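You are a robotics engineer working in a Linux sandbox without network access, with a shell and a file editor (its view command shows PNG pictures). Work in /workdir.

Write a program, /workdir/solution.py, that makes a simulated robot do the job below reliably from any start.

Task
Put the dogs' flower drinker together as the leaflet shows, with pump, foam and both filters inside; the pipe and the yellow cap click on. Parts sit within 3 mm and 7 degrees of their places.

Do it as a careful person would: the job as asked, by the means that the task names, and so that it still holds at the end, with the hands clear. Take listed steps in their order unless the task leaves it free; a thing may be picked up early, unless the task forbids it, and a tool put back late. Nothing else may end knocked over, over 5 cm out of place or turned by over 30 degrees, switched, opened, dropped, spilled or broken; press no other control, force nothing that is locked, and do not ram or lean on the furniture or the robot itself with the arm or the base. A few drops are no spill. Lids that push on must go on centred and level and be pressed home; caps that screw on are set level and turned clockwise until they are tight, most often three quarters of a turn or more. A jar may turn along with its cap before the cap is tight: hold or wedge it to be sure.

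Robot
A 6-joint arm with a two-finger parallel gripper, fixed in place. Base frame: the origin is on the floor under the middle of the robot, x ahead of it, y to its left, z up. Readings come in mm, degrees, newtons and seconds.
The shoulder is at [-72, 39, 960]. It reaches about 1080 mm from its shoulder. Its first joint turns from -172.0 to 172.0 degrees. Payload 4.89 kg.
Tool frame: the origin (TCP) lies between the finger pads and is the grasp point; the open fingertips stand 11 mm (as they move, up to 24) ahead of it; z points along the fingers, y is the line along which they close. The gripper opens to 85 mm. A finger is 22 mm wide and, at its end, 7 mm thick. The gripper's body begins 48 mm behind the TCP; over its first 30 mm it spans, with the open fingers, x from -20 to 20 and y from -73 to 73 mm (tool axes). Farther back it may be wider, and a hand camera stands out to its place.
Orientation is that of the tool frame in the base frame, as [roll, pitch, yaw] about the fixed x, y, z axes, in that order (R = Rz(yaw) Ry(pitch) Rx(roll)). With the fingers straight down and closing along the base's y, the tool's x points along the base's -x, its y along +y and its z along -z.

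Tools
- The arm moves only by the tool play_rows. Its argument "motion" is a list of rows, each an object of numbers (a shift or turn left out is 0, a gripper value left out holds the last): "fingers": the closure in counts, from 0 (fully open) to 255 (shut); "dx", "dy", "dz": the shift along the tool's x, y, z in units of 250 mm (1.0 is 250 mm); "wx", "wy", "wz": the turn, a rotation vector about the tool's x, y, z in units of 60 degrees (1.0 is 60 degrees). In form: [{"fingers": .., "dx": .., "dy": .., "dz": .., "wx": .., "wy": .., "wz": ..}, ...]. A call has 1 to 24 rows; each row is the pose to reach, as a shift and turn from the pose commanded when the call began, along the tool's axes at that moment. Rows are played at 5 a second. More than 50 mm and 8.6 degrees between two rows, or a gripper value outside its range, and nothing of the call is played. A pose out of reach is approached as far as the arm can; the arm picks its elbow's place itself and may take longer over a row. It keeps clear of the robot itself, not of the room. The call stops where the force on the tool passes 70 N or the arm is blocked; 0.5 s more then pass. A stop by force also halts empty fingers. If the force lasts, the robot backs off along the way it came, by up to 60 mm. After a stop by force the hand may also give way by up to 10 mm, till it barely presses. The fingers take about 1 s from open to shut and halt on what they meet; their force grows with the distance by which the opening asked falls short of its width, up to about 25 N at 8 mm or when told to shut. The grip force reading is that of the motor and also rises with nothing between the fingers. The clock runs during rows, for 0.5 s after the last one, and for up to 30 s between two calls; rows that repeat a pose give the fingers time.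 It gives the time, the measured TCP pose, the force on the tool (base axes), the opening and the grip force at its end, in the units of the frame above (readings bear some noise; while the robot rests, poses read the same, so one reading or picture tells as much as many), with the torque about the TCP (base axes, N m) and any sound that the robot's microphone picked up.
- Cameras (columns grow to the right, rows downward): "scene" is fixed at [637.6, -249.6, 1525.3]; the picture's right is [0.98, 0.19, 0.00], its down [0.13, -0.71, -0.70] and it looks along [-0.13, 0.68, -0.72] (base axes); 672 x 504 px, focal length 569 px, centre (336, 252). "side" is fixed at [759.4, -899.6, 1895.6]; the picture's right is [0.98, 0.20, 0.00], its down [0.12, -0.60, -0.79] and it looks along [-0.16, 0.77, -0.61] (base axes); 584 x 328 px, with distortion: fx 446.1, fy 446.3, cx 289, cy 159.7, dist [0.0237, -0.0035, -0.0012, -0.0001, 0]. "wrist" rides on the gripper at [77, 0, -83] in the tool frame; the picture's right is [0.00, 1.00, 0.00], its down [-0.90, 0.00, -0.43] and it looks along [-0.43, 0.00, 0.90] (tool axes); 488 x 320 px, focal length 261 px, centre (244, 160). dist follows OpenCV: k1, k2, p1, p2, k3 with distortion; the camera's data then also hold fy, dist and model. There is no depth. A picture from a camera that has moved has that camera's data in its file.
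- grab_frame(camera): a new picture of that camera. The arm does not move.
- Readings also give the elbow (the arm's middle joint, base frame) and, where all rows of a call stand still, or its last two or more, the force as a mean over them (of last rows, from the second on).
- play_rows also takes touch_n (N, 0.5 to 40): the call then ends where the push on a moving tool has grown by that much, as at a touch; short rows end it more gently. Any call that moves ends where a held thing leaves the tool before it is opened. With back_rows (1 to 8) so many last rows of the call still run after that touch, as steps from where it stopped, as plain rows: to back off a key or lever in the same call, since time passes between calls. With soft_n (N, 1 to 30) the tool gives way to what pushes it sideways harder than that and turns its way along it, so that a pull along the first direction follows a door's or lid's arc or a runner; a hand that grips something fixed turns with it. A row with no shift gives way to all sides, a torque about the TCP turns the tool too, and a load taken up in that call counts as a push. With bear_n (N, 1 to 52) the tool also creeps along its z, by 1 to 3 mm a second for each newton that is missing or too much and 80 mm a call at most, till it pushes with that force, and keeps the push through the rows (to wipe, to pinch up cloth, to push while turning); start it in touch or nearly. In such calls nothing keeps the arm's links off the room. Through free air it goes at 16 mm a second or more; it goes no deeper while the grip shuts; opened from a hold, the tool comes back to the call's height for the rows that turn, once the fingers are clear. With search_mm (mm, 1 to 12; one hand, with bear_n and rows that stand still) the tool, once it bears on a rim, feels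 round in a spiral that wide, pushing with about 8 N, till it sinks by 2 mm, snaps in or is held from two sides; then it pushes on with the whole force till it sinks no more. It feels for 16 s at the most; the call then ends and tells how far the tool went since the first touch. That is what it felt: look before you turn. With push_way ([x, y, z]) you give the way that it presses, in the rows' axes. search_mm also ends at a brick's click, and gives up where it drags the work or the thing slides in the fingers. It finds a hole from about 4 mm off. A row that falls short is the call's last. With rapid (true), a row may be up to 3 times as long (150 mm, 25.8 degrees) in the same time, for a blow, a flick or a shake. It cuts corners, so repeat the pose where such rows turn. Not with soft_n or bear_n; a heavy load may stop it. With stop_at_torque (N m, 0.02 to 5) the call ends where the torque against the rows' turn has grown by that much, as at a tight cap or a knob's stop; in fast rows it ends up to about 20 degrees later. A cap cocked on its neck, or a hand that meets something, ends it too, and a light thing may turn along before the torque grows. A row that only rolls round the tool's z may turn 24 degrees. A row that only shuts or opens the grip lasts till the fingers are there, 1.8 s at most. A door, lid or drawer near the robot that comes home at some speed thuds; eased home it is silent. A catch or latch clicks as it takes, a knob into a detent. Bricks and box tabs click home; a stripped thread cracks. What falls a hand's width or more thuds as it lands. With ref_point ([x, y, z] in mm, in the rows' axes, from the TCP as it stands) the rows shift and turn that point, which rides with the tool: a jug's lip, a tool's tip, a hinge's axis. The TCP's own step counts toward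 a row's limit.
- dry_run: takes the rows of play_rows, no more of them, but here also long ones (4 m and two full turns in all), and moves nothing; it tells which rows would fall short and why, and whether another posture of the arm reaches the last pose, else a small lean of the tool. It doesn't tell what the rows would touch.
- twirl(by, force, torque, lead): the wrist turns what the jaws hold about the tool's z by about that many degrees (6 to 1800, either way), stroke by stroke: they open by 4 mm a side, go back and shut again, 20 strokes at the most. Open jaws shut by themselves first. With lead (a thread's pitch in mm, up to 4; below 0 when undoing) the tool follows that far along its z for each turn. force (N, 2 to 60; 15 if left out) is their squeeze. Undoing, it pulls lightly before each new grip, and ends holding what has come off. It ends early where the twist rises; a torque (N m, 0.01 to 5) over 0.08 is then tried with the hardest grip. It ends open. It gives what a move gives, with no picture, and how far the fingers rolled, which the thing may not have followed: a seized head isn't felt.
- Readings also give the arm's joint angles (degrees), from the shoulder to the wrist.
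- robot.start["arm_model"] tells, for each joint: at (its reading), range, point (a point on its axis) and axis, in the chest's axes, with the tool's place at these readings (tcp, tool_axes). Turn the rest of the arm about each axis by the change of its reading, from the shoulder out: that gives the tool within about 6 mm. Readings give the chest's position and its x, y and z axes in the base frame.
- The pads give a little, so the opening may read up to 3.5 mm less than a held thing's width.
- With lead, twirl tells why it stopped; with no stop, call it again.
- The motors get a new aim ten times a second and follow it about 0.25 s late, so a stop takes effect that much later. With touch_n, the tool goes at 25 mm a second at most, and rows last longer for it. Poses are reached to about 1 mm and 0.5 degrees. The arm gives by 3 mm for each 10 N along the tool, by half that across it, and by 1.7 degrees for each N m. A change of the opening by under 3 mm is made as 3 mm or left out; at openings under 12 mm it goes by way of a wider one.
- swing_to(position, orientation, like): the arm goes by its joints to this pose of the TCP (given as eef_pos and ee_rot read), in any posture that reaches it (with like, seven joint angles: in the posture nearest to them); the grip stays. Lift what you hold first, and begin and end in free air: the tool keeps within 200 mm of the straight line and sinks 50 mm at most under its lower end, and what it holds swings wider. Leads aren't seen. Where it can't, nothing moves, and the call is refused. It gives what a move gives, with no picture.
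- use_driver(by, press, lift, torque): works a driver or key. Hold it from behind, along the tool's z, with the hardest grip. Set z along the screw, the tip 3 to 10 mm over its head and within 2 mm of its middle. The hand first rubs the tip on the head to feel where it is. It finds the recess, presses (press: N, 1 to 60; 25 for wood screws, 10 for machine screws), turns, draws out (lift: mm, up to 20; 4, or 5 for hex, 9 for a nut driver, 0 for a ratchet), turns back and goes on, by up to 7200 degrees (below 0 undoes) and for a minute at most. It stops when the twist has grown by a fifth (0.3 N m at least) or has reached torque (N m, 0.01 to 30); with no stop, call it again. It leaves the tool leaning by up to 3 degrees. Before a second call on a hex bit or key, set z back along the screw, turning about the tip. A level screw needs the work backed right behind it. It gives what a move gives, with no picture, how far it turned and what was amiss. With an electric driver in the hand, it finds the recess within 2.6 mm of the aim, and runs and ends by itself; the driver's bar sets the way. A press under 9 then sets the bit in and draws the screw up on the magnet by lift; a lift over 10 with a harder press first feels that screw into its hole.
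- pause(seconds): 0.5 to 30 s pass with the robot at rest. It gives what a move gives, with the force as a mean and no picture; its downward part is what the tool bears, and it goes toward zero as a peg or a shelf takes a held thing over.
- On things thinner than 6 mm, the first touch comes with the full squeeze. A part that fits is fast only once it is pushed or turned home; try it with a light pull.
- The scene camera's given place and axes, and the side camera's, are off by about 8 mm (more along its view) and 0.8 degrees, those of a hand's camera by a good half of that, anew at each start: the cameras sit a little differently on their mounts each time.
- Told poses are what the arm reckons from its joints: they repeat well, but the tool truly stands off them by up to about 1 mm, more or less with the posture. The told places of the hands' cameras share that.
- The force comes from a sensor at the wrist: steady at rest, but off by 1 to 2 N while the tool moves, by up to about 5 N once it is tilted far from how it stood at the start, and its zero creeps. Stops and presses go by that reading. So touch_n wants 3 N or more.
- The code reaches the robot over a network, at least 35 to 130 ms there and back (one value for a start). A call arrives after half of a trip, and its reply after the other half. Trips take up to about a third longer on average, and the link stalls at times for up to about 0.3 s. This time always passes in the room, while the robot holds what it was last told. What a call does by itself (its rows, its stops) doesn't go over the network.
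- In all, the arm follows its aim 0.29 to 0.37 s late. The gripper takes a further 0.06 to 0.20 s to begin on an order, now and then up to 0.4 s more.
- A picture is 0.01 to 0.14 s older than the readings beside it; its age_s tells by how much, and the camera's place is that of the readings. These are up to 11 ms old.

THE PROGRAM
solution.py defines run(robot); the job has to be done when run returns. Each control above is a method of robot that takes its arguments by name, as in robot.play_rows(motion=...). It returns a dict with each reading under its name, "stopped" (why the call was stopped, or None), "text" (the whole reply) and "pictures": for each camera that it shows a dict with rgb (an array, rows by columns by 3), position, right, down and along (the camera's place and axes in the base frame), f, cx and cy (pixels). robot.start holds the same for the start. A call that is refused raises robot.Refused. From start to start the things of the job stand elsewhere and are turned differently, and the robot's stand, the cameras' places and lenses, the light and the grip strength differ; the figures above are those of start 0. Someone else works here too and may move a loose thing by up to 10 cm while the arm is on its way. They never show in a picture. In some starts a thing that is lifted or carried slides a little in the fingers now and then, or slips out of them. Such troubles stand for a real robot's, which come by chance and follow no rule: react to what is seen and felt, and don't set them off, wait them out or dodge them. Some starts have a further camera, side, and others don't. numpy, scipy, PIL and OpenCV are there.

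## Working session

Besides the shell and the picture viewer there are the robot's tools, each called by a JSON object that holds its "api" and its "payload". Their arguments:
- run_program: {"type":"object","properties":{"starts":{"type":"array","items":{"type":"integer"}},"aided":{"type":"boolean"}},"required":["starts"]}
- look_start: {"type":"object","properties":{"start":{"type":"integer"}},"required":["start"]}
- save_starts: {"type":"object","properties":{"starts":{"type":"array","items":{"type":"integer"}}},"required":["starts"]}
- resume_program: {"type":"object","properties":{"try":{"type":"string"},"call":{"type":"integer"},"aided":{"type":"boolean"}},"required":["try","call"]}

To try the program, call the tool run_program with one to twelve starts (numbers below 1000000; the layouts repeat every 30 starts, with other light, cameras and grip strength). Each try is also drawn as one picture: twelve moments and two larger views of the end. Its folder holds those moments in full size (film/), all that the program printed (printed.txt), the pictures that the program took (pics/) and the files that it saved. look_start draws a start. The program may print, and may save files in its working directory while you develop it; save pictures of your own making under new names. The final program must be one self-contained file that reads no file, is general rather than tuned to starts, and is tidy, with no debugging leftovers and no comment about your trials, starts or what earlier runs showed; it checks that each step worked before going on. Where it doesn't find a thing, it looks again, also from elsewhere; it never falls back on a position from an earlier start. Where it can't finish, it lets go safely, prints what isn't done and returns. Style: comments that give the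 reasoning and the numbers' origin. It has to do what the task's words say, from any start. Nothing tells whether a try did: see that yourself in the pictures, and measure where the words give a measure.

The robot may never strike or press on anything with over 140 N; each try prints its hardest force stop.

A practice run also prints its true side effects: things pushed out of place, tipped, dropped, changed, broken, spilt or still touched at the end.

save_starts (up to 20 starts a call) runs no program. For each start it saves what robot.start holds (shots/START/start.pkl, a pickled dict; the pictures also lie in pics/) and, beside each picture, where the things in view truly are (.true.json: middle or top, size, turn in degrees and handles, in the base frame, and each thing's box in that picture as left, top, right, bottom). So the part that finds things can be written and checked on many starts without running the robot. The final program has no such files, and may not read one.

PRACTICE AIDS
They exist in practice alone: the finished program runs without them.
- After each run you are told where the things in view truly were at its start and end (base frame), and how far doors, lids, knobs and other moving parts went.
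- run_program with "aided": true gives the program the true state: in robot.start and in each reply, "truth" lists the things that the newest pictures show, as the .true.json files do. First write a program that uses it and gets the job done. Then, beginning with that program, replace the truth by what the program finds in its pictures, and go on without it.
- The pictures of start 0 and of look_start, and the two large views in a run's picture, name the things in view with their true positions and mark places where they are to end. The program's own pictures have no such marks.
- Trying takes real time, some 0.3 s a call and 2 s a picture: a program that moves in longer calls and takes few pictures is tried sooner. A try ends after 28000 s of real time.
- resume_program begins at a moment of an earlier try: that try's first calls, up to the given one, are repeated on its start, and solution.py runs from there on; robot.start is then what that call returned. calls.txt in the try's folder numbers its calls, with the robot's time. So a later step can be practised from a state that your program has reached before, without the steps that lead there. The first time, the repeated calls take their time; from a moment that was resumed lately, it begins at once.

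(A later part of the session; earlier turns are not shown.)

```bash
cd /workdir; cat > tr.py <<'E'
import json,pickle,numpy as np
def load(i):
    s=pickle.load(open(f'shots/{i}/start.pkl','rb'))
    T={}
    for c in s['pictures']:
        for t in json.load(open(f'shots/{i}/pics/000_{c}.true.json'))['things']:
            T[(t['name'],tuple(t.get('centre',t.get('top',[0]))))]=t
    return s,list(T.values())
E
python3 -c "
from tr import *
for i in range(10,30):
    s,T=load(i)
    print(i,s['eef_pos'],s['pictures']['scene']['position'], round(s['pictures']['scene']['f']), s['pictures']['wrist']['f'],list(s['pictures']), [k for k in ('dist',) if k in s['pictures']['wrist']], [k for k in ('dist',) if k in s['pictures']['scene']])
    print('    ',' | '.join(('%s %d %d %d y%d%s'%(t['name'].split()[-1],*t['centre'],t['yaw'],(' t%d'%t['tilt'] if t['tilt'] else '')) if 'yaw' in t else str(t)) for t in T))
"

```

```text
10 [183.0, 532.4, 1082.7] [ 642.6 -608.  1673.7] 692 260.7 ['scene', 'wrist', 'side'] [] []
     basin 561 425 771 y29 | pump 332 526 764 y-32 | foam 315 608 759 y-128 | pan 405 665 760 y-37 | filter 680 225 751 y-179 | filter 759 190 751 y-70 | deck 838 268 755 y-49 | ring 798 132 751 y-49 | pipe 367 578 753 y154 t93 | cap 754 352 752 y87 | tray 369 617 748 y-37 | {'name': 'teal t-shirt', 'centre': [168.0, 870.0, 786.0], 'corners': [[292.0, 880.0, 745.0], [219.0, 985.0, 750.0], [46.0, 871.0, 808.0], [163.0, 730.0, 755.0]], 'top_z': 881.0, 'own_corners': [[207.0, 770.0, 742.0], [198.0, 806.0, 741.0], [264.0, 830.0, 770.0], [254.0, 820.0, 744.0]], 'lies_open': 0.13, 'neck': [142.0, 927.0, 819.0]}
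11 [269.1, 368.8, 1013.9] [ 818.1 -273.8 1551.9] 561 260.7 ['scene', 'wrist', 'side'] [] []
     basin 648 383 771 y-121 | pump 351 532 764 y-177 | foam 409 485 759 y167 | pan 466 597 760 y-36 | filter 730 212 751 y83 | filter 745 121 751 y-52 | deck 896 211 755 y-52 | ring 849 78 751 y-52 | pipe 510 457 753 y63 t93 | cap 801 142 752 y76 | tray 431 549 748 y-36
12 [469.7, 375.5, 1103.0] [-463.   574.2 1517.9] 692 260.7 ['scene', 'wrist', 'side'] [] []
     basin 694 468 771 y136 | pump 323 612 764 y-50 | foam 349 543 759 y-139 | pan 513 608 760 y-149 | filter 762 274 751 y-94 | filter 805 192 751 y136 | deck 918 272 755 y-50 | ring 875 137 751 y-50 | pipe 424 456 753 y-164 t93 | cap 751 147 752 y98 | tray 442 611 748 y-50
13 [331.0, 369.0, 1004.8] [  88.5  562.9 1680.2] 540 260.7 ['scene', 'wrist', 'side'] [] []
     basin 713 461 771 y36 | pump 355 634 764 y-9 | foam 441 512 759 y-23 | pan 498 720 760 y21 | filter 857 118 751 y-56 | filter 786 221 751 y-81 | deck 924 318 755 y-43 | ring 896 179 751 y-43 | pipe 616 623 753 y-155 t93 | cap 824 278 752 y10 | tray 479 663 748 y-52
14 [369.3, 433.0, 1062.6] [ 775.4 -404.5 1370.4] 620 260.7 ['scene', 'wrist', 'side'] [] []
     basin 590 353 771 y44 | pump 355 462 764 y138 | foam 287 536 759 y134 | pan 423 653 760 y-48 | filter 651 203 751 y-27 | filter 697 142 751 y-40 | deck 826 262 755 y-40 | ring 808 122 751 y-40 | pipe 388 517 753 y-17 t93 | cap 772 74 752 y178 | tray 379 613 748 y-48
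15 [196.9, 426.0, 1004.2] [ 721.5 -467.3 1700.7] 692 260.7 ['scene', 'wrist', 'side'] [] []
     basin 620 525 771 y-75 | pump 252 688 764 y-45 | foam 293 641 759 y-24 | pan 421 682 760 y142 | filter 665 324 751 y-69 | filter 736 295 751 y-20 | deck 842 364 755 y-46 | ring 807 227 751 y-46 | pipe 336 600 753 y10 t93 | cap 732 196 752 y123 | tray 370 696 748 y-45
16 [320.1, 294.7, 1060.2] [ 731.8 -243.5 1551.2] 600 260.7 ['scene', 'wrist', 'side'] [] []
     basin 605 431 771 y18 | pump 279 603 764 y2 | foam 376 587 759 y79 | pan 420 722 760 y-32 | filter 716 294 751 y-55 | filter 730 215 751 y-54 | deck 885 299 755 y-54 | ring 832 168 751 y-54 | pipe 430 516 753 y49 t93 | cap 809 249 752 y31
17 [478.1, -110.5, 1088.8] [ 959.1 -188.8 1647.9] 551 260.7 ['scene', 'wrist', 'side'] [] []
     basin 673 375 771 y-8 | pump 413 596 764 y36 | foam 430 486 759 y13 | pan 524 629 760 y-47 | filter 742 175 751 y-41 | filter 821 155 751 y32 | deck 928 244 755 y-41 | ring 906 105 751 y-41 | pipe 596 530 752 y119 t93 | cap 858 50 752 y-41
18 [557.7, 57.5, 1061.2] [  -8.6  449.  1560.5] 529 260.7 ['scene', 'wrist', 'side'] [] []
     basin 729 406 771 y65 | pump 328 550 764 y129 | foam 426 505 759 y-41 | pan 512 629 760 y-41 | filter 758 181 751 y-43 | filter 840 190 751 y40 | deck 947 245 755 y-43 | ring 920 106 751 y-43 | pipe 421 585 753 y-31 t93 | cap 778 242 752 y-65
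19 [379.5, 316.8, 1016.1] [-232.3  575.1 1413.8] 584 260.7 ['scene', 'wrist', 'side'] [] []
     basin 530 384 771 y-24 | pump 171 531 764 y-44 | foam 253 444 759 y-134 | pan 331 584 760 y-44 | filter 563 162 751 y-53 | filter 622 109 751 y-107 | deck 760 193 755 y-53 | ring 710 60 751 y-53 | pipe 355 429 753 y-136 t93 | cap 652 16 752 y-53 | tray 289 541 748 y-44
20 [558.6, 48.6, 1087.4] [-159.4  306.7 1465.7] 609 260.7 ['scene', 'wrist', 'side'] [] []
     basin 642 358 771 y-175 | pump 281 489 764 y-43 | foam 349 426 759 y-43 | pan 417 537 760 y146 | filter 774 125 751 y-141 | filter 693 114 751 y-60 | deck 896 158 755 y-53 | ring 844 26 751 y-53 | pipe 377 381 753 y13 t93 | cap 734 73 752 y-132 | tray 835 113 746 y-53
21 [348.5, 306.5, 1100.7] [ 819.5 -345.2 1608.1] 540 260.7 ['scene', 'wrist', 'side'] [] []
     basin 695 401 771 y71 | pump 361 446 764 y-135 | foam 315 525 759 y-76 | pan 443 624 760 y-48 | filter 829 143 751 y-141 | filter 755 124 751 y3 | deck 946 144 755 y-63 | ring 791 18 751 y33 | pipe 438 476 753 y-171 t93 | cap 858 84 752 y27
22 [226.5, 515.7, 1022.9] [  71.1  702.8 1567.7] 494 260.7 ['scene', 'wrist', 'side'] [] []
     basin 710 500 771 y140 | pump 356 642 764 y165 | foam 429 551 759 y-166 | pan 527 697 760 y-45 | filter 786 256 751 y-58 | filter 845 290 751 y56 | deck 985 267 755 y-58 | ring 866 211 751 y34 | pipe 645 636 753 y40 t93 | cap 867 139 752 y4 | tray 484 654 748 y-45
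23 [507.5, -147.1, 1092.0] [ 760.8 -498.6 1513. ] 655 260.7 ['scene', 'wrist', 'side'] [] []
     basin 682 312 771 y105 | pump 387 523 764 y149 | foam 457 455 759 y21 | pan 527 555 760 y-45 | filter 735 115 751 y28 | filter 815 43 751 y19 | deck 963 127 755 y-62 | ring 891 4 751 y-62 | pipe 384 428 753 y-55 t93 | cap 787 125 752 y171
24 [175.1, 425.9, 1060.2] [  87.6  429.1 1670.5] 538 260.7 ['scene', 'wrist', 'side'] [] []
     basin 734 502 771 y-108 | pump 345 625 764 y13 | foam 460 562 759 y-43 | pan 515 693 760 y-41 | filter 778 260 751 y37 | filter 878 253 751 y40 | deck 982 291 755 y-50 | ring 816 191 751 y-173 | pipe 504 493 753 y-121 t93 | cap 863 122 752 y64
25 [137.9, 563.9, 1076.2] [ -24.4  917.5 1465.5] 547 260.7 ['scene', 'wrist', 'side'] [] []
     basin 649 509 771 y-41 | pump 404 549 764 y-75 | foam 334 628 759 y77 | pan 421 780 760 y41 | filter 847 202 751 y-23 | filter 740 210 751 y-122 | deck 897 330 755 y-50 | ring 794 266 751 y33 | pipe 450 583 756 y132 t88 | cap 784 396 752 y-21
26 [147.7, 517.9, 1047.6] [ 561.4 -436.6 1385.6] 592 260.7 ['scene', 'wrist', 'side'] [] []
     basin 729 443 771 y2 | pump 384 586 764 y33 | foam 476 509 759 y-119 | pan 525 673 760 y145 | filter 779 221 751 y12 | filter 716 169 751 y69 | deck 927 237 755 y-46 | ring 894 99 751 y-46 | pipe 510 475 753 y-144 t93 | cap 837 181 752 y172 | {'name': 'teal t-shirt', 'centre': [274.0, 835.0, 786.0], 'corners': [[398.0, 845.0, 745.0], [325.0, 950.0, 750.0], [152.0, 835.0, 808.0], [269.0, 695.0, 755.0]], 'top_z': 881.0, 'own_corners': [[313.0, 734.0, 742.0], [304.0, 770.0, 741.0], [371.0, 794.0, 770.0], [360.0, 784.0, 744.0]], 'lies_open': 0.13, 'neck': [248.0, 891.0, 819.0], 'box': [149, 304, 251, 329]}
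27 [629.7, -109.0, 1020.1] [ -20.6  403.3 1614.3] 526 260.7 ['scene', 'wrist', 'side'] [] []
     basin 559 257 771 y-115 | pump 265 470 764 y54 | foam 338 429 759 y-129 | pan 387 539 760 y-40 | filter 683 129 751 y19 | filter 687 41 751 y-49 | deck 833 140 755 y-49 | ring 793 4 751 y-49 | pipe 388 374 753 y51 t93 | cap 748 73 752 y126 | tray 777 90 746 y-49
28 [526.4, 191.6, 1102.8] [ 921.9 -156.3 1618.2] 534 260.7 ['scene', 'wrist', 'side'] [] []
     basin 746 381 771 y38 | pump 364 565 764 y31 | foam 450 530 759 y-54 | pan 513 626 760 y-45 | filter 749 186 751 y-46 | filter 816 158 751 y115 | deck 941 239 755 y-46 | ring 907 102 751 y-46 | pipe 624 508 749 y-135 t93 | cap 805 281 752 y42
29 [533.0, 331.0, 1081.3] [ 553.1 -367.2 1632.9] 586 260.7 ['scene', 'wrist', 'side'] [] []
     basin 537 262 771 y151 | pump 254 470 764 y101 | foam 303 373 759 y144 | pan 386 534 760 y158 | filter 653 123 751 y37 | filter 690 74 751 y-50 | deck 818 128 755 y-49 | ring 736 -53 751 y14 | pipe 392 378 753 y-23 t93 | cap 743 51 752 y140 | leaflet 786 520 873 y-44 | tray 368 476 748 y-41
```

View /workdir/v/m3.png

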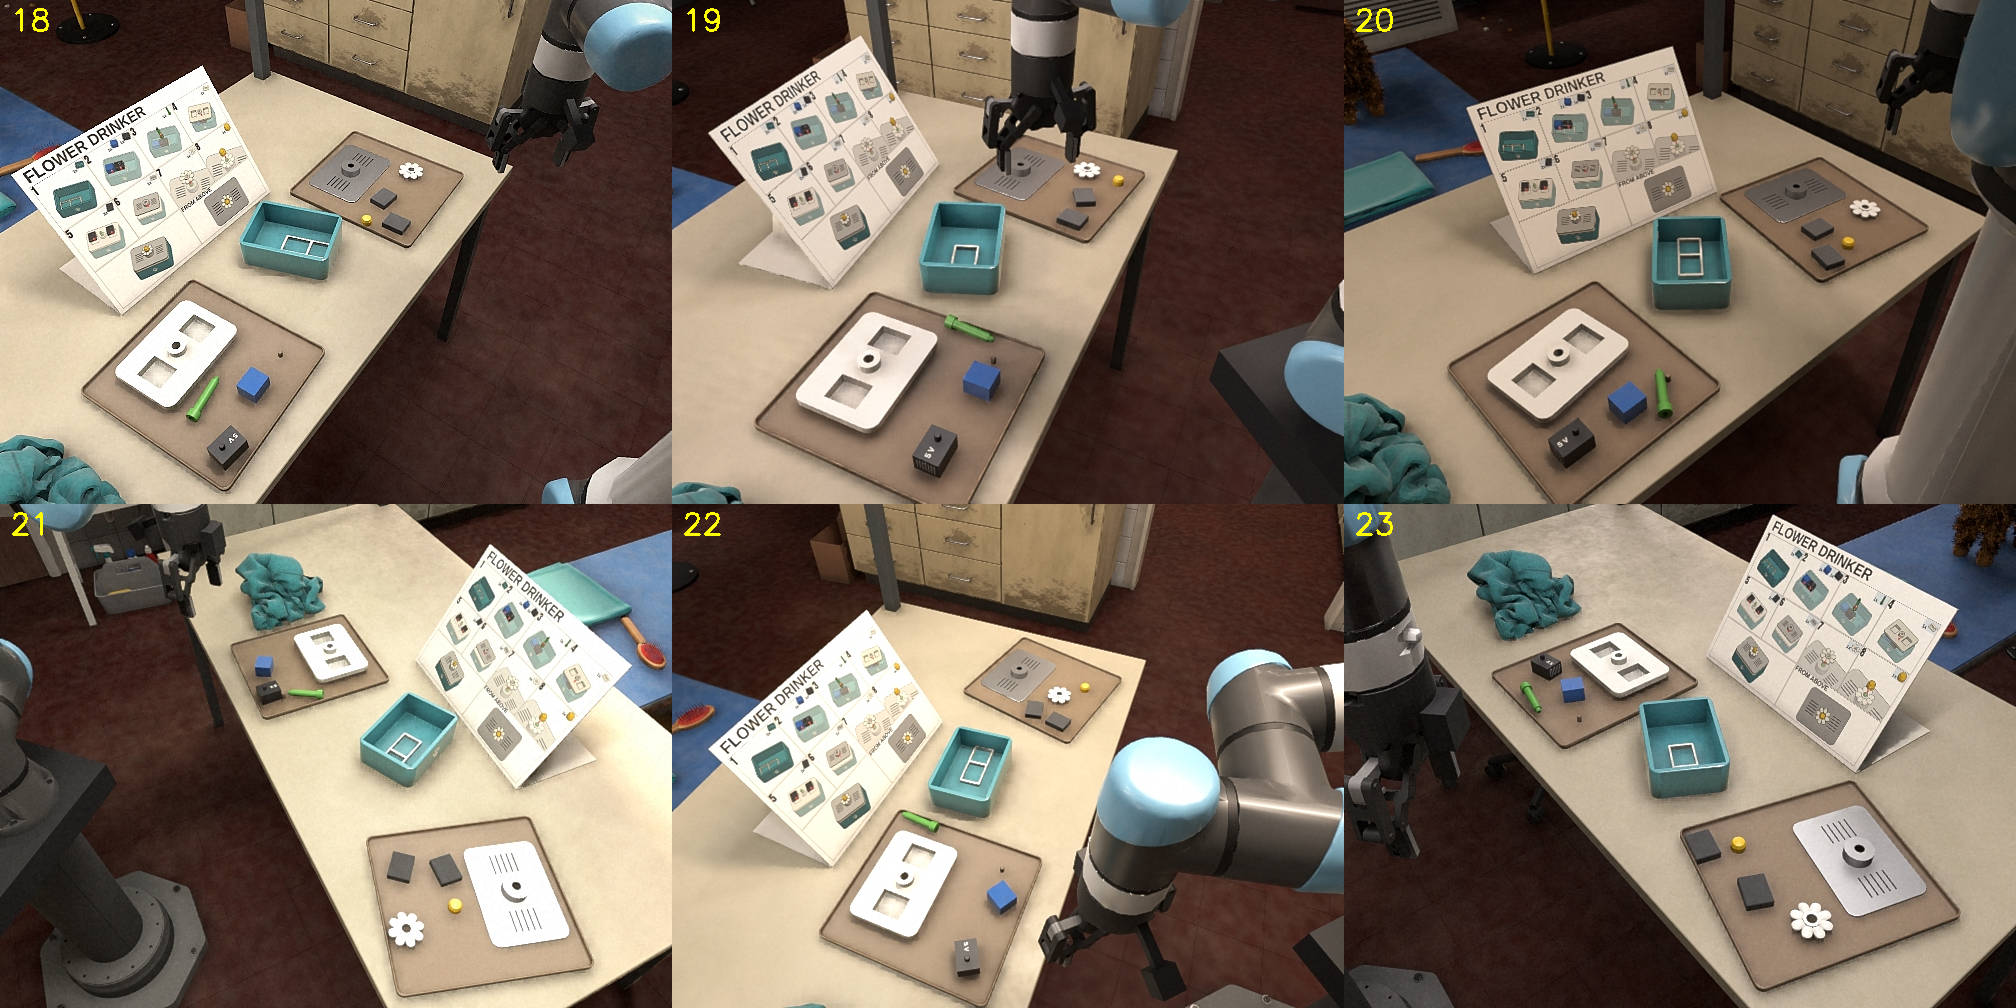

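View /workdir/v/m4.png

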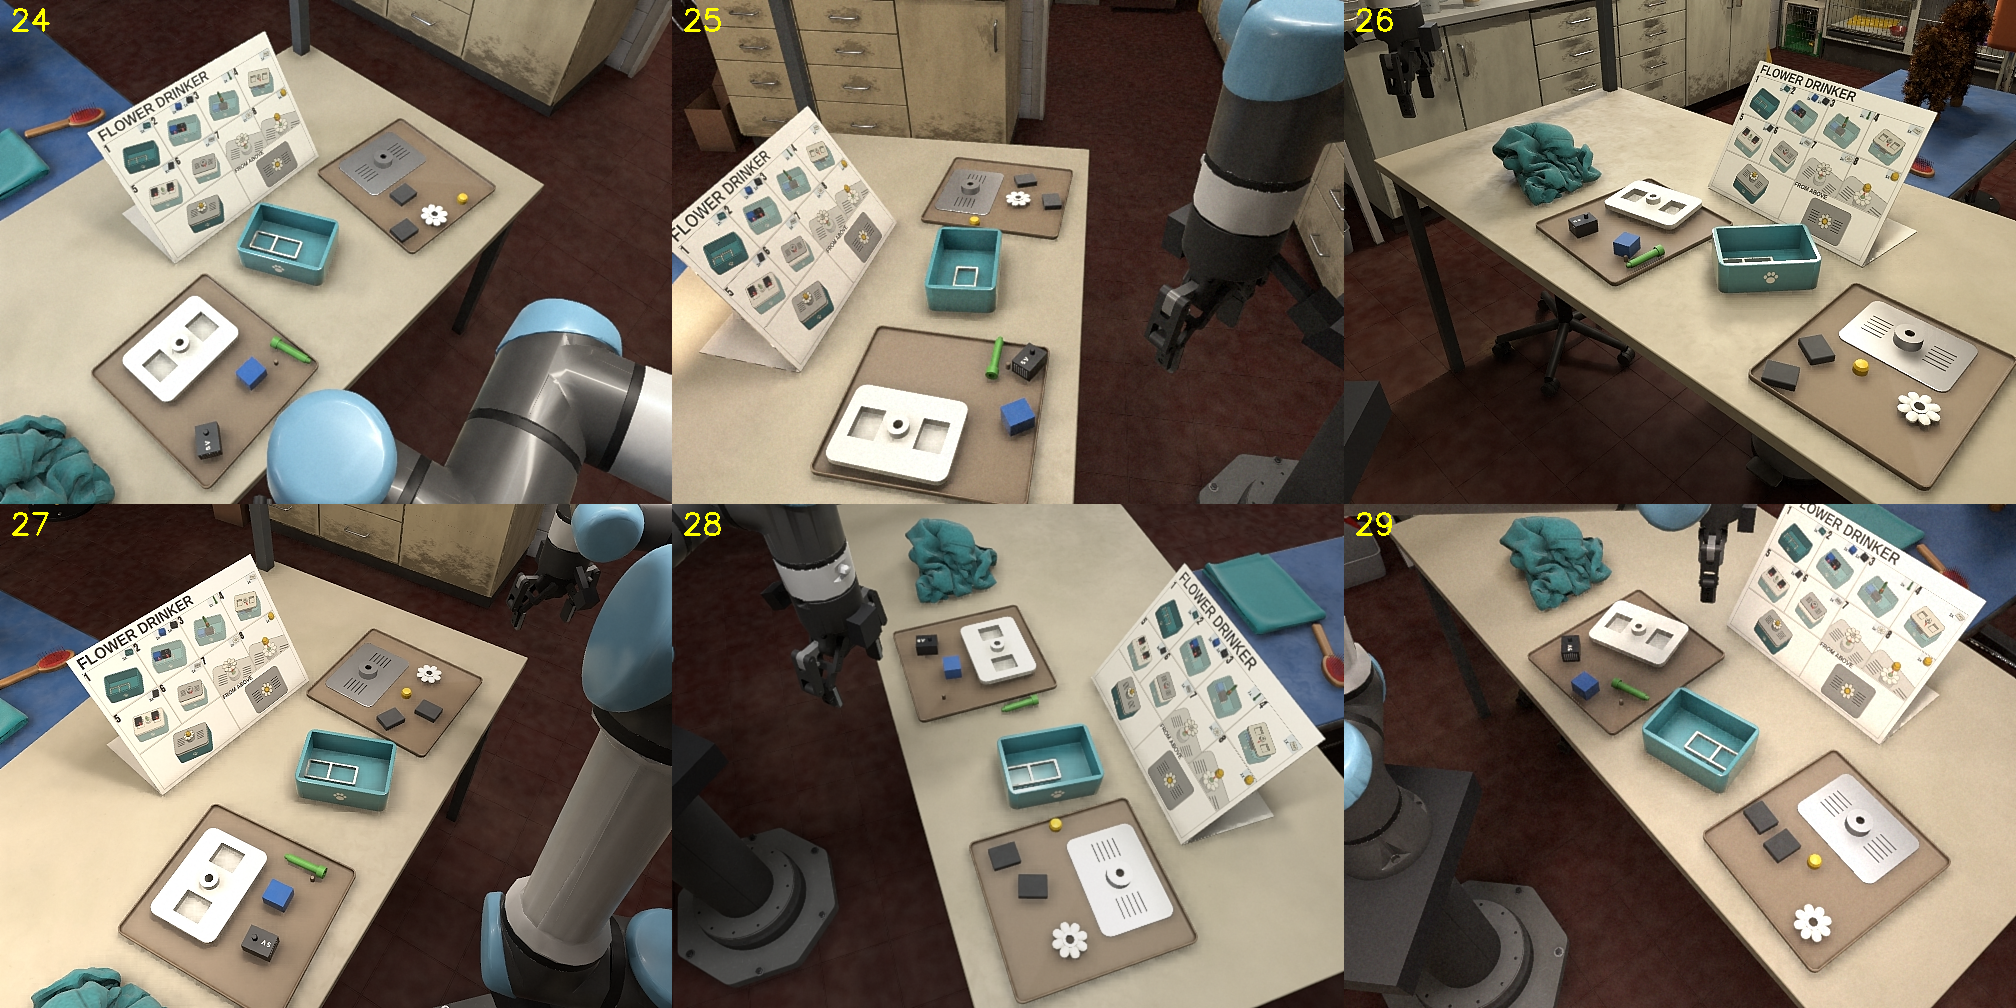

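```bash
cd /workdir; mkdir -p dev; cat > dev/lib0.py <<'E'
import numpy as np, cv2, pickle, time
from scipy.spatial.transform import Rotation as Rot
R0=np.diag([-1.,1,-1])
def rz(a): return Rot.from_euler('z',a,degrees=True).as_matrix()
def ry(a): return Rot.from_euler('y',a,degrees=True).as_matrix()
def tool(h,lean=0): return rz(h)@ry(-lean)@R0
def wrap(a): return (a+180)%360-180
CAMP=np.array([77,0,-83.]); CAMA=np.array([-0.43,0,0.903])
class Arm:
    def __init__(s,robot):
        s.r=robot; s.last=robot.start; s.log=[]
        R=s.R; s.h=np.degrees(np.arctan2(R[1,1],R[0,1]))-90; s.h=wrap(s.h)
        q=s.last['joint angles']; s.h+=360*round((q[0]-q[6]-s.h)/360)
        s.lean=np.degrees(np.arctan2(R[:,2]@rz(s.h)[:,0],-R[2,2]))
    @property
    def p(s): return np.array(s.last['eef_pos'],float)
    @property
    def R(s): return Rot.from_euler('xyz',s.last['ee_rot'],degrees=True).as_matrix()
    def rows(s,poses,fingers=None,**k):
        p0,R0_=s.p,s.R; m=[]
        for p,R in poses:
            d=R0_.T@(p-p0)/250; w=Rot.from_matrix(R0_.T@R).as_rotvec(degrees=True)/60
            r=dict(zip(('dx','dy','dz','wx','wy','wz'),map(float,np.r_[d,w])))
            if fingers is not None: r['fingers']=fingers
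            m.append(r)
        s.last=s.r.play_rows(motion=m,**k); return s.last
    def go(s,p,h=None,lean=None,step=40,fingers=None,**k):
        p=np.array(p,float); h=s.h if h is None else h; lean=s.lean if lean is None else lean
        p0,h0,l0=s.p,s.h,s.lean
        n=int(max(np.linalg.norm(p-p0)/step,np.hypot(h-h0,lean-l0)/7.5))+1
        P=[(p0+(p-p0)*t,tool(h0+(h-h0)*t,l0+(lean-l0)*t)) for t in np.arange(1,n+1)/n]
        for i in range(0,n,20):
            o=s.rows(P[i:i+20],fingers,**k)
            if o['stopped']: print('STOP',o['stopped']); break
        s.h,s.lean=h,lean
        return o
    def grip(s,c,n=1):
        s.last=s.r.play_rows(motion=[{'fingers':c}]*n); return s.last
    def snap(s,name,cam='wrist'):
        o=s.r.grab_frame(camera=cam); pic=o['pictures'][cam]
        s.log.append(dict(name=name,cam=cam,pic=pic,p=s.p,R=s.R,w=s.last['gripper_width'],truth=o.get('truth')))
        return o
    def view(s,t,dist,h,lean,**k):
        R=tool(h,lean); p=np.array(t)-R@CAMA*dist-R@CAMP
        return s.go(p,h,lean,**k)
    def save(s): pickle.dump(s.log,open('log.pkl','wb'))
E
cat > dev/e1.py <<'E'
def run(robot):
    A=Arm(robot); T={}
    for t in robot.start['truth']: T.setdefault(t['name'],t)
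    print(robot.start['truth'])
    c=lambda n:np.array(T[n]['centre'],float)
    o=A.go([450,350,1000],40,0); print(o['text']); print({k:v for k,v in o.items() if k not in('text','pictures','truth')}); print(list(o['pictures']))
    o=A.snap('first'); print(o['text'][:1500], list(o))
    print(robot.dry_run(motion=[{'dx':-1.},{'dx':-3.}]))
    b=c('drinker basin')
    for h,l in ((45,0),(45,-25),(135,-15),(-45,-15),(190,-10)):
        A.view(b,230,h,l); A.snap('basin %d %d'%(h,l))
    A.view(b,260,45,0)
    for n,d in (('drinker pump',165),('riser pipe',165),('filter pan',200),('filter foam',165),('daisy ring',160),('spout cap',160),('drinking deck',190),('charcoal filter',165)):
        A.go([*A.p[:2],900],45,0); A.view(c(n),260,45,0)
        for h,l in ((45,-22),(45,20),(120,0),(-30,0)):
            if n in('riser pipe',) and h==-30: h=-44
            o=A.view(c(n),d,h,l); A.snap('%s %d %d'%(n,h,l))
            print(n,h,l,o['eef_pos'],o['joint angles'],o['time_s'])
        if n=='drinker pump': A.snap('scene','scene')
    A.go([*A.p[:2],950],45,0)
    A.go([b[0]-20,b[1]-20,930],45,0)
    A.go([b[0]+30,b[1]+30,920],45,35); A.snap('leaflet'); A.snap('scene','scene')
    A.save()
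E
cat dev/lib0.py dev/e1.py > solution.py
```

```text
(no output)
```

{"api": "run_program", "payload": {"starts": [16], "aided": true}}

```text
start 16: the program crashed; ended at 146 s after 90 calls; force stops 0; side effects: none; picture: runs/003_start16/film.png
truly, at the start (base frame, mm): drinker basin middle [605.0, 431.0, 771.0], turned 18.0 degrees; drinker pump middle [279.0, 603.0, 764.0], turned 2.0 degrees; filter foam middle [376.0, 587.0, 759.0], turned 79.0 degrees; filter pan middle [420.0, 722.0, 760.0], turned -32.0 degrees; charcoal filter middle [716.0, 294.0, 751.0], turned -55.0 degrees; charcoal filter middle [730.0, 215.0, 751.0], turned -54.0 degrees; drinking deck middle [885.0, 299.0, 755.0], turned -54.0 degrees; daisy ring middle [832.0, 168.0, 751.0], turned -54.0 degrees; riser pipe middle [430.0, 516.0, 753.0], turned 49.0 degrees; spout cap middle [809.0, 249.0, 752.0], turned 31.0 degrees
truly, at the end (base frame, mm): drinker basin middle [605.0, 431.0, 771.0], turned 18.0 degrees; drinker pump middle [279.0, 603.0, 764.0], turned 2.0 degrees; filter foam middle [376.0, 587.0, 759.0], turned 79.0 degrees; filter pan middle [420.0, 722.0, 760.0], turned -32.0 degrees; charcoal filter middle [716.0, 294.0, 751.0], turned -55.0 degrees; charcoal filter middle [730.0, 215.0, 751.0], turned -54.0 degrees; drinking deck middle [885.0, 299.0, 755.0], turned -54.0 degrees; daisy ring middle [832.0, 168.0, 751.0], turned -54.0 degrees; riser pipe middle [430.0, 516.0, 753.0], turned 49.0 degrees; spout cap middle [809.0, 249.0, 752.0], turned 31.0 degrees; drinker parts tray middle [825.0, 255.0, 746.0], turned -54.0 degrees; drinker leaflet middle [859.0, 641.0, 873.0], turned -45.0 degrees
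0.1, 85.6] 64.5
filter pan 45 -22 [436.3, 737.5, 858.3] [52.8, 75.9, 0.0, 5.8, 62.5, 87.1, 7.1] 71.3
filter pan 45 20 [389.6, 692.5, 849.2] [55.7, 40.2, 0.0, 87.8, 147.4, 93.8, 10.1] 73.5
filter pan 120 0 [424.6, 713.9, 857.5] [53.3, 49.4, 0.0, 61.0, 110.4, 89.9, -66.8] 76.7
filter pan -30 0 [412.3, 726.6, 857.1] [54.6, 50.4, 0.0, 59.1, 109.4, 90.0, 84.7] 82.7
filter foam 45 -22 [397.0, 608.0, 818.3] [49.3, 49.1, 0.0, 64.8, 91.6, 88.4, 4.2] 89.2
filter foam 45 20 [365.0, 575.7, 822.8] [51.0, 31.1, 0.0, 110.6, 161.7, 92.1, 5.9] 91.4
filter foam 120 0 [372.2, 592.0, 824.5] [50.6, 35.3, 0.0, 92.5, 128.0, 89.9, -69.6] 94.5
filter foam -30 0 [381.8, 583.6, 825.3] [49.4, 34.9, 0.0, 93.1, 128.1, 89.8, 79.3] 100.5
daisy ring 45 -22 [854.2, 189.6, 804.9] [7.8, 70.1, 0.0, 26.4, 78.8, 103.1, -34.7] 109.5
daisy ring 45 20 [822.7, 158.9, 812.2] [-2.8, 44.4, 0.0, 84.8, 143.1, 75.2, -46.3] 111.7
daisy ring 120 0 [828.1, 174.0, 811.6] [3.0, 50.4, 0.0, 66.5, 116.6, 90.1, -117.0] 114.9
daisy ring -30 0 [839.0, 164.7, 812.1] [2.2, 51.4, 0.0, 64.5, 116.0, 89.9, 32.4] 120.9
spout cap 45 -22 [829.8, 271.0, 806.5] [13.2, 71.5, 0.0, 23.1, 75.7, 101.0, -29.7] 127.0
spout cap 45 20 [800.2, 239.7, 812.9] [4.0, 44.1, 0.0, 85.7, 145.0, 77.2, -39.2] 129.2
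spout cap 120 0 [804.8, 255.9, 812.8] [9.1, 50.0, 0.0, 67.2, 117.6, 89.9, -111.0] 132.3
spout cap -30 0 [815.9, 245.1, 813.3] [8.3, 51.2, 0.0, 64.6, 115.7, 90.2, 38.2] 138.3
drinking deck 45 -22 [879.6, 295.1, 875.2] [12.4, 76.5, 0.0, 3.4, 71.7, 95.2, -32.6] 144.2
drinking deck 45 20 [878.4, 293.6, 874.3] [12.5, 77.6, 0.0, 1.2, 70.2, 95.7, -32.0] 145.3
Traceback (most recent call last):
  File "solution.py", line 63, in run
    o=A.view(c(n),d,h,l); A.snap('%s %d %d'%(n,h,l))
  File "solution.py", line 45, in view
    return s.go(p,h,lean,**k)
           ~~~~^^^^^^^^^^^^^^
  File "solution.py", line 33, in go
    o=s.rows(P[i:i+20],fingers,**k)
  File "solution.py", line 26, in rows
    s.last=s.r.play_rows(motion=m,**k); return s.last
           ~~~~~~~~~~~~~^^^^^^^^^^^^^^
Refused: row 1 steps farther than a row can; nothing moved
```

```bash
cd /workdir; ls runs/003_start16 runs/003_start16/pics | head -40; ls runs/003_start16/pics | wc -l; head -c 9000 runs/003_start16/printed.txt | cut -c1-900; head -20 runs/003_start16/calls.txt
```

```text
runs/003_start16:
calls.txt
film
film.png
pics
printed.txt
solution.py

runs/003_start16/pics:
000_scene.json
000_scene.png
000_side.json
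000_side.png
000_wrist.json
000_wrist.png
002_wrist.json
002_wrist.png
005_wrist.json
005_wrist.png
008_wrist.json
008_wrist.png
010_wrist.json
010_wrist.png
014_wrist.json
014_wrist.png
018_wrist.json
018_wrist.png
025_wrist.json
025_wrist.png
027_wrist.json
027_wrist.png
030_wrist.json
030_wrist.png
034_wrist.json
034_wrist.png
035_scene.json
035_scene.png
040_wrist.json
040_wrist.png
042_wrist.json
72
[{'name': 'drinker basin', 'centre': [605.0, 431.0, 771.0], 'size': [180.0, 130.0, 62.0], 'yaw': 18.0, 'tilt': 0, 'foot_top_z': [740.0, 802.0]}, {'name': 'drinker pump', 'centre': [279.0, 603.0, 764.0], 'size': [48.0, 36.0, 40.0], 'yaw': 2.0, 'tilt': 0, 'foot_top_z': [744.0, 784.0]}, {'name': 'filter foam', 'centre': [376.0, 587.0, 759.0], 'size': [40.0, 36.0, 30.0], 'yaw': 79.0, 'tilt': 0, 'foot_top_z': [744.0, 774.0]}, {'name': 'filter pan', 'centre': [420.0, 722.0, 760.0], 'size': [180.0, 130.0, 33.0], 'yaw': -32.0, 'tilt': 0, 'foot_top_z': [744.0, 777.0]}, {'name': 'charcoal filter', 'centre': [716.0, 294.0, 751.0], 'size': [40.0, 50.0, 14.0], 'yaw': -55.0, 'tilt': 0, 'foot_top_z': [744.0, 758.0]}, {'name': 'charcoal filter', 'centre': [730.0, 215.0, 751.0], 'size': [40.0, 50.0, 14.0], 'yaw': -54.0, 'tilt': 0, 'foot_top_z': [744.0, 758.0]}, {'name': 'drinking deck', 'centre': [885.0,
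time_s: 2.0
eef_pos: [449.9, 349.8, 999.9]
ee_rot: [-180.0, -0.1, -140.0]
contact_force: [0.5, -0.6, -0.2]
ft_torque: [0.08, 0.06, 0.0]
gripper_width: 85.2
grasp_force: 0.1
joint angles: [27.1, 5.5, 0.0, 105.5, 110.9, 90.0, -12.9]
elbow: [92.9, 25.0, 1383.1]
joints allow a turn about the tool's z of: [180.0, -160.0]
chest position: [0.1, -0.1, 960.0]
chest axes: [[1.0, 0.0, 0.0], [0.0, 1.0, 0.0], [0.0, 0.0, 1.0]]
{'stopped': None, 'time_s': 2.0, 'eef_pos': [449.9, 349.8, 999.9], 'ee_rot': [-180.0, -0.1, -140.0], 'contact_force': [0.5, -0.6, -0.2], 'ft_torque': [0.08, 0.06, 0.0], 'gripper_width': 85.2, 'grasp_force': 0.1, 'joint angles': [27.1, 5.5, 0.0, 105.5, 110.9, 90.0, -12.9], 'elbow': [92.9, 25.0, 1383.1], "joints allow a turn about the tool's z of": [180.0, -160.0], 'chest position': [0.1, -0.1, 960.0], 'chest axes': [[1.0, 0.0, 0.0], [0.0, 1.0, 0.0], [0.0, 0.0, 1.0]]}
[]
taken ['stopped', 'text', 'taken', 'truth', 'pictures']
{'stopped': None, 'text': 'would fall short: row 2 (row 2: joint 3 at its end (1 is at the shoulder); short by 396.0 mm and 0.0 degrees; no clear posture reaches the last pose from here)', 'would fall short': 'row 2 (row 2: joint 3 at its end (1 is at the shoulder); short by 396.0 mm and 0.0 degrees; no clear posture reaches the last pose from here)', 'truth': [{'name': 'drinker basin', 'centre': [605.0, 431.0, 771.0], 'size': [180.0, 130.0, 62.0], 'yaw': 18.0, 'tilt': 0, 'foot_top_z': [740.0, 802.0]}, {'name': 'drinker pump', 'centre': [279.0, 603.0, 764.0], 'size': [48.0, 36.0, 40.0], 'yaw': 2.0, 'tilt': 0, 'foot_top_z': [744.0, 784.0]}, {'name': 'filter foam', 'centre': [376.0, 587.0, 759.0], 'size': [40.0, 36.0, 30.0], 'yaw': 79.0, 'tilt': 0, 'foot_top_z': [744.0, 774.0]}, {'name': 'filter pan', 'centre': [420.0, 722.0, 760.0], 'size': [180.0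, 130.0, 33.0], 'yaw': -32.0, 'tilt': 0, '
drinker pump 45 -22 [300.2, 624.1, 823.4] [55.8, 44.4, 0.0, 72.8, 95.8, 85.7, 9.9] 34.8
drinker pump 45 20 [267.8, 592.2, 828.0] [60.4, 28.7, 0.0, 113.6, 161.5, 95.3, 14.5] 37.1
drinker pump 120 0 [275.8, 607.8, 829.7] [58.5, 32.3, 0.0, 96.9, 129.1, 90.0, -61.5] 40.4
drinker pump -30 0 [285.2, 600.1, 830.1] [57.3, 31.8, 0.0, 97.8, 129.6, 89.8, 87.3] 46.4
riser pipe 45 -22 [451.5, 537.4, 812.5] [42.6, 45.5, 0.0, 72.4, 95.9, 90.9, -2.1] 52.9
riser pipe 45 20 [418.2, 504.5, 816.5] [41.6, 28.7, 0.0, 116.8, 165.4, 88.8, -3.1] 55.1
riser pipe 120 0 [426.9, 521.3, 819.4] [42.7, 32.4, 0.0, 98.8, 131.3, 89.9, -77.2] 58.3
riser pipe -44 0 [434.8, 511.8, 819.6] [41.6, 32.1, 0.0, 99.2, 131.2, 90.1, 85.6] 64.5
filter pan 45 -22 [436.3, 737.5, 858.3] [52.8, 75.9, 0.0, 5.8, 62.5, 87.1, 7.1] 71.3
filter pan 45 20 [389.6, 692.5, 849.2] [55.7, 40.2, 0.0, 87.8, 147.4, 93.8, 10.1] 73.5
filter pan 120 0 [424.6, 713.9, 857.5] [53.3, 49.4, 0.0, 61.0, 110.4, 89.9, -66.8] 76.7
filter pan -30 0 [412.3, 726.6, 857.1] [54.6, 50.4, 0.0, 59.1, 109.4, 90.0, 84.7] 82.7
filter foam 45 -22 [397.0, 608.0, 818.3] [49.3, 49.1, 0.0, 64.8, 91.6, 88.4, 4.2] 89.2
filter foam 45 20 [365.0, 575.7, 822.8] [51.0, 31.1, 0.0, 110.6, 161.7, 92.1, 5.9] 91.4
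filter foam 120 0 [372.2, 592.0, 824.5] [50.6, 35.3, 0.0, 92.5, 128.0, 89.9, -69.6] 94.5
filter foam -30 0 [381.8, 583.6, 825.3] [49.4, 34.9, 0.0, 93.1, 128.1, 89.8, 79.3] 100.5
daisy ring 45 -22 [854.2, 189.6, 804.9] [7.8, 70.1, 0.0, 26.4, 78.8, 103.1, -34.7] 109.5
daisy ring 45 20 [822.7, 158.9, 812.2] [-2.8, 44.4, 0.0, 84.8, 143.1, 75.2, -46.3] 111.7
daisy ring 120 0 [828.1, 174.0, 811.6] [3.0, 50.4, 0.0, 66.5, 116.6, 90.1, -117.0] 114.9
daisy ring -30 0 [839.0, 164.7, 812.1] [2.2, 51.4, 0.0, 64.5, 116.0, 89.9, 32.4] 120.9
spout cap 45 -22 [829.8, 271.0, 806.5] [13.2, 71.5, 0.0, 23.1, 75.7, 101.0, -29.7] 127.0
spout cap 45 20 [800.2, 239.7, 812.9] [4.0, 44.1, 0.0, 85.7, 145.0, 77.2, -39.2] 129.2
spout cap 120 0 [804.8, 255.9, 812.8] [9.1, 50.0, 0.0, 67.2, 117.6, 89.9, -111.0] 132.3
spout cap -30 0 [815.9, 245.1, 813.3] [8.3, 51.2, 0.0, 64.6, 115.7, 90.2, 38.2] 138.3
drinking deck 45 -22 [879.6, 295.1, 875.2] [12.4, 76.5, 0.0, 3.4, 71.7, 95.2, -32.6] 144.2
drinking deck 45 20 [878.4, 293.6, 874.3] [12.5, 77.6, 0.0, 1.2, 70.2, 95.7, -32.0] 145.3
Traceback (most recent call last):
  File "solution.py", line 63, in run
    o=A.view(c(n),d,h,l); A.snap('%s %d %d'%(n,h,l))
  File "solution.py", line 45, in view
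    return s.go(p,h,lean,**k)
           ~~~~^^^^^^^^^^^^^^
  File "solution.py", line 33, in go
    o=s.rows(P[i:i+20],fingers,**k)
  File "solution.py", line 26, in rows
    s.last=s.r.play_rows(motion=m,**k); return s.last
           ~~~~~~~~~~~~~^^^^^^^^^^^^^^
Refused: row 1 steps farther than a row can; nothing moved
1 2.0 s play_rows
2 2.1 s grab_frame
3 2.3 s dry_run
4 4.1 s play_rows
5 4.3 s grab_frame
6 5.9 s play_rows
7 6.0 s grab_frame
8 9.5 s play_rows
9 9.6 s grab_frame
10 14.5 s play_rows
11 16.3 s play_rows
12 16.4 s grab_frame
13 21.3 s play_rows
14 24.5 s play_rows
15 24.6 s grab_frame
16 29.5 s play_rows
17 30.5 s play_rows
18 33.3 s play_rows
19 34.8 s play_rows
20 34.9 s grab_frame
```

```bash
cd /workdir; cat > dev/mont.py <<'E'
import sys,cv2,numpy as np
def mont(files,out,cols=3,scale=1.0,crop=None,label=True):
    ims=[]
    for f in files:
        im=cv2.imread(f) if isinstance(f,str) else f
        if crop: im=im[crop[1]:crop[3],crop[0]:crop[2]]
        im=cv2.resize(im,None,fx=scale,fy=scale,interpolation=cv2.INTER_CUBIC)
        if label and isinstance(f,str): cv2.putText(im,f.split('/')[-1][:-4],(4,16),0,.5,(0,255,255),1)
        ims.append(im)
    H=max(i.shape[0] for i in ims); W=max(i.shape[1] for i in ims)
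    ims=[cv2.copyMakeBorder(i,0,H-i.shape[0],0,W-i.shape[1],0) for i in ims]
    while len(ims)%cols: ims.append(np.zeros_like(ims[0]))
    cv2.imwrite(out,np.vstack([np.hstack(ims[i:i+cols]) for i in range(0,len(ims),cols)]))
E
python3 -c "
import sys,glob; sys.path.insert(0,'dev')
from mont import *
f=sorted(glob.glob('runs/003_start16/pics/*wrist.png')); print([x[-13:-10] for x in f])
mont(f[1:7],'v/a.png',3,1.35)
mont(f[7:15],'v/b.png',4,2.4,(140,70,350,270))
mont(f[15:19]+f[-2:],'v/c.png',3,1.35)
mont(f[19:31],'v/d.png',4,2.4,(140,80,350,240))
"; cat runs/003_start16/pics/005_wrist.json
```

```text
['000', '002', '005', '008', '010', '014', '018', '025', '027', '030', '034', '040', '042', '045', '049', '054', '056', '059', '063', '068', '070', '073', '077', '082', '084', '087', '090', '095', '098', '100', '104', '108', '111']
{"position": [535.1, 362.6, 978.3], "right": [-0.7056, 0.7086, -0.0004], "down": [0.6398, 0.6373, 0.4296], "along": [0.3046, 0.3028, -0.9031], "f": 260.7, "cx": 244.0, "cy": 160.0, "age_s": 0.022}
```

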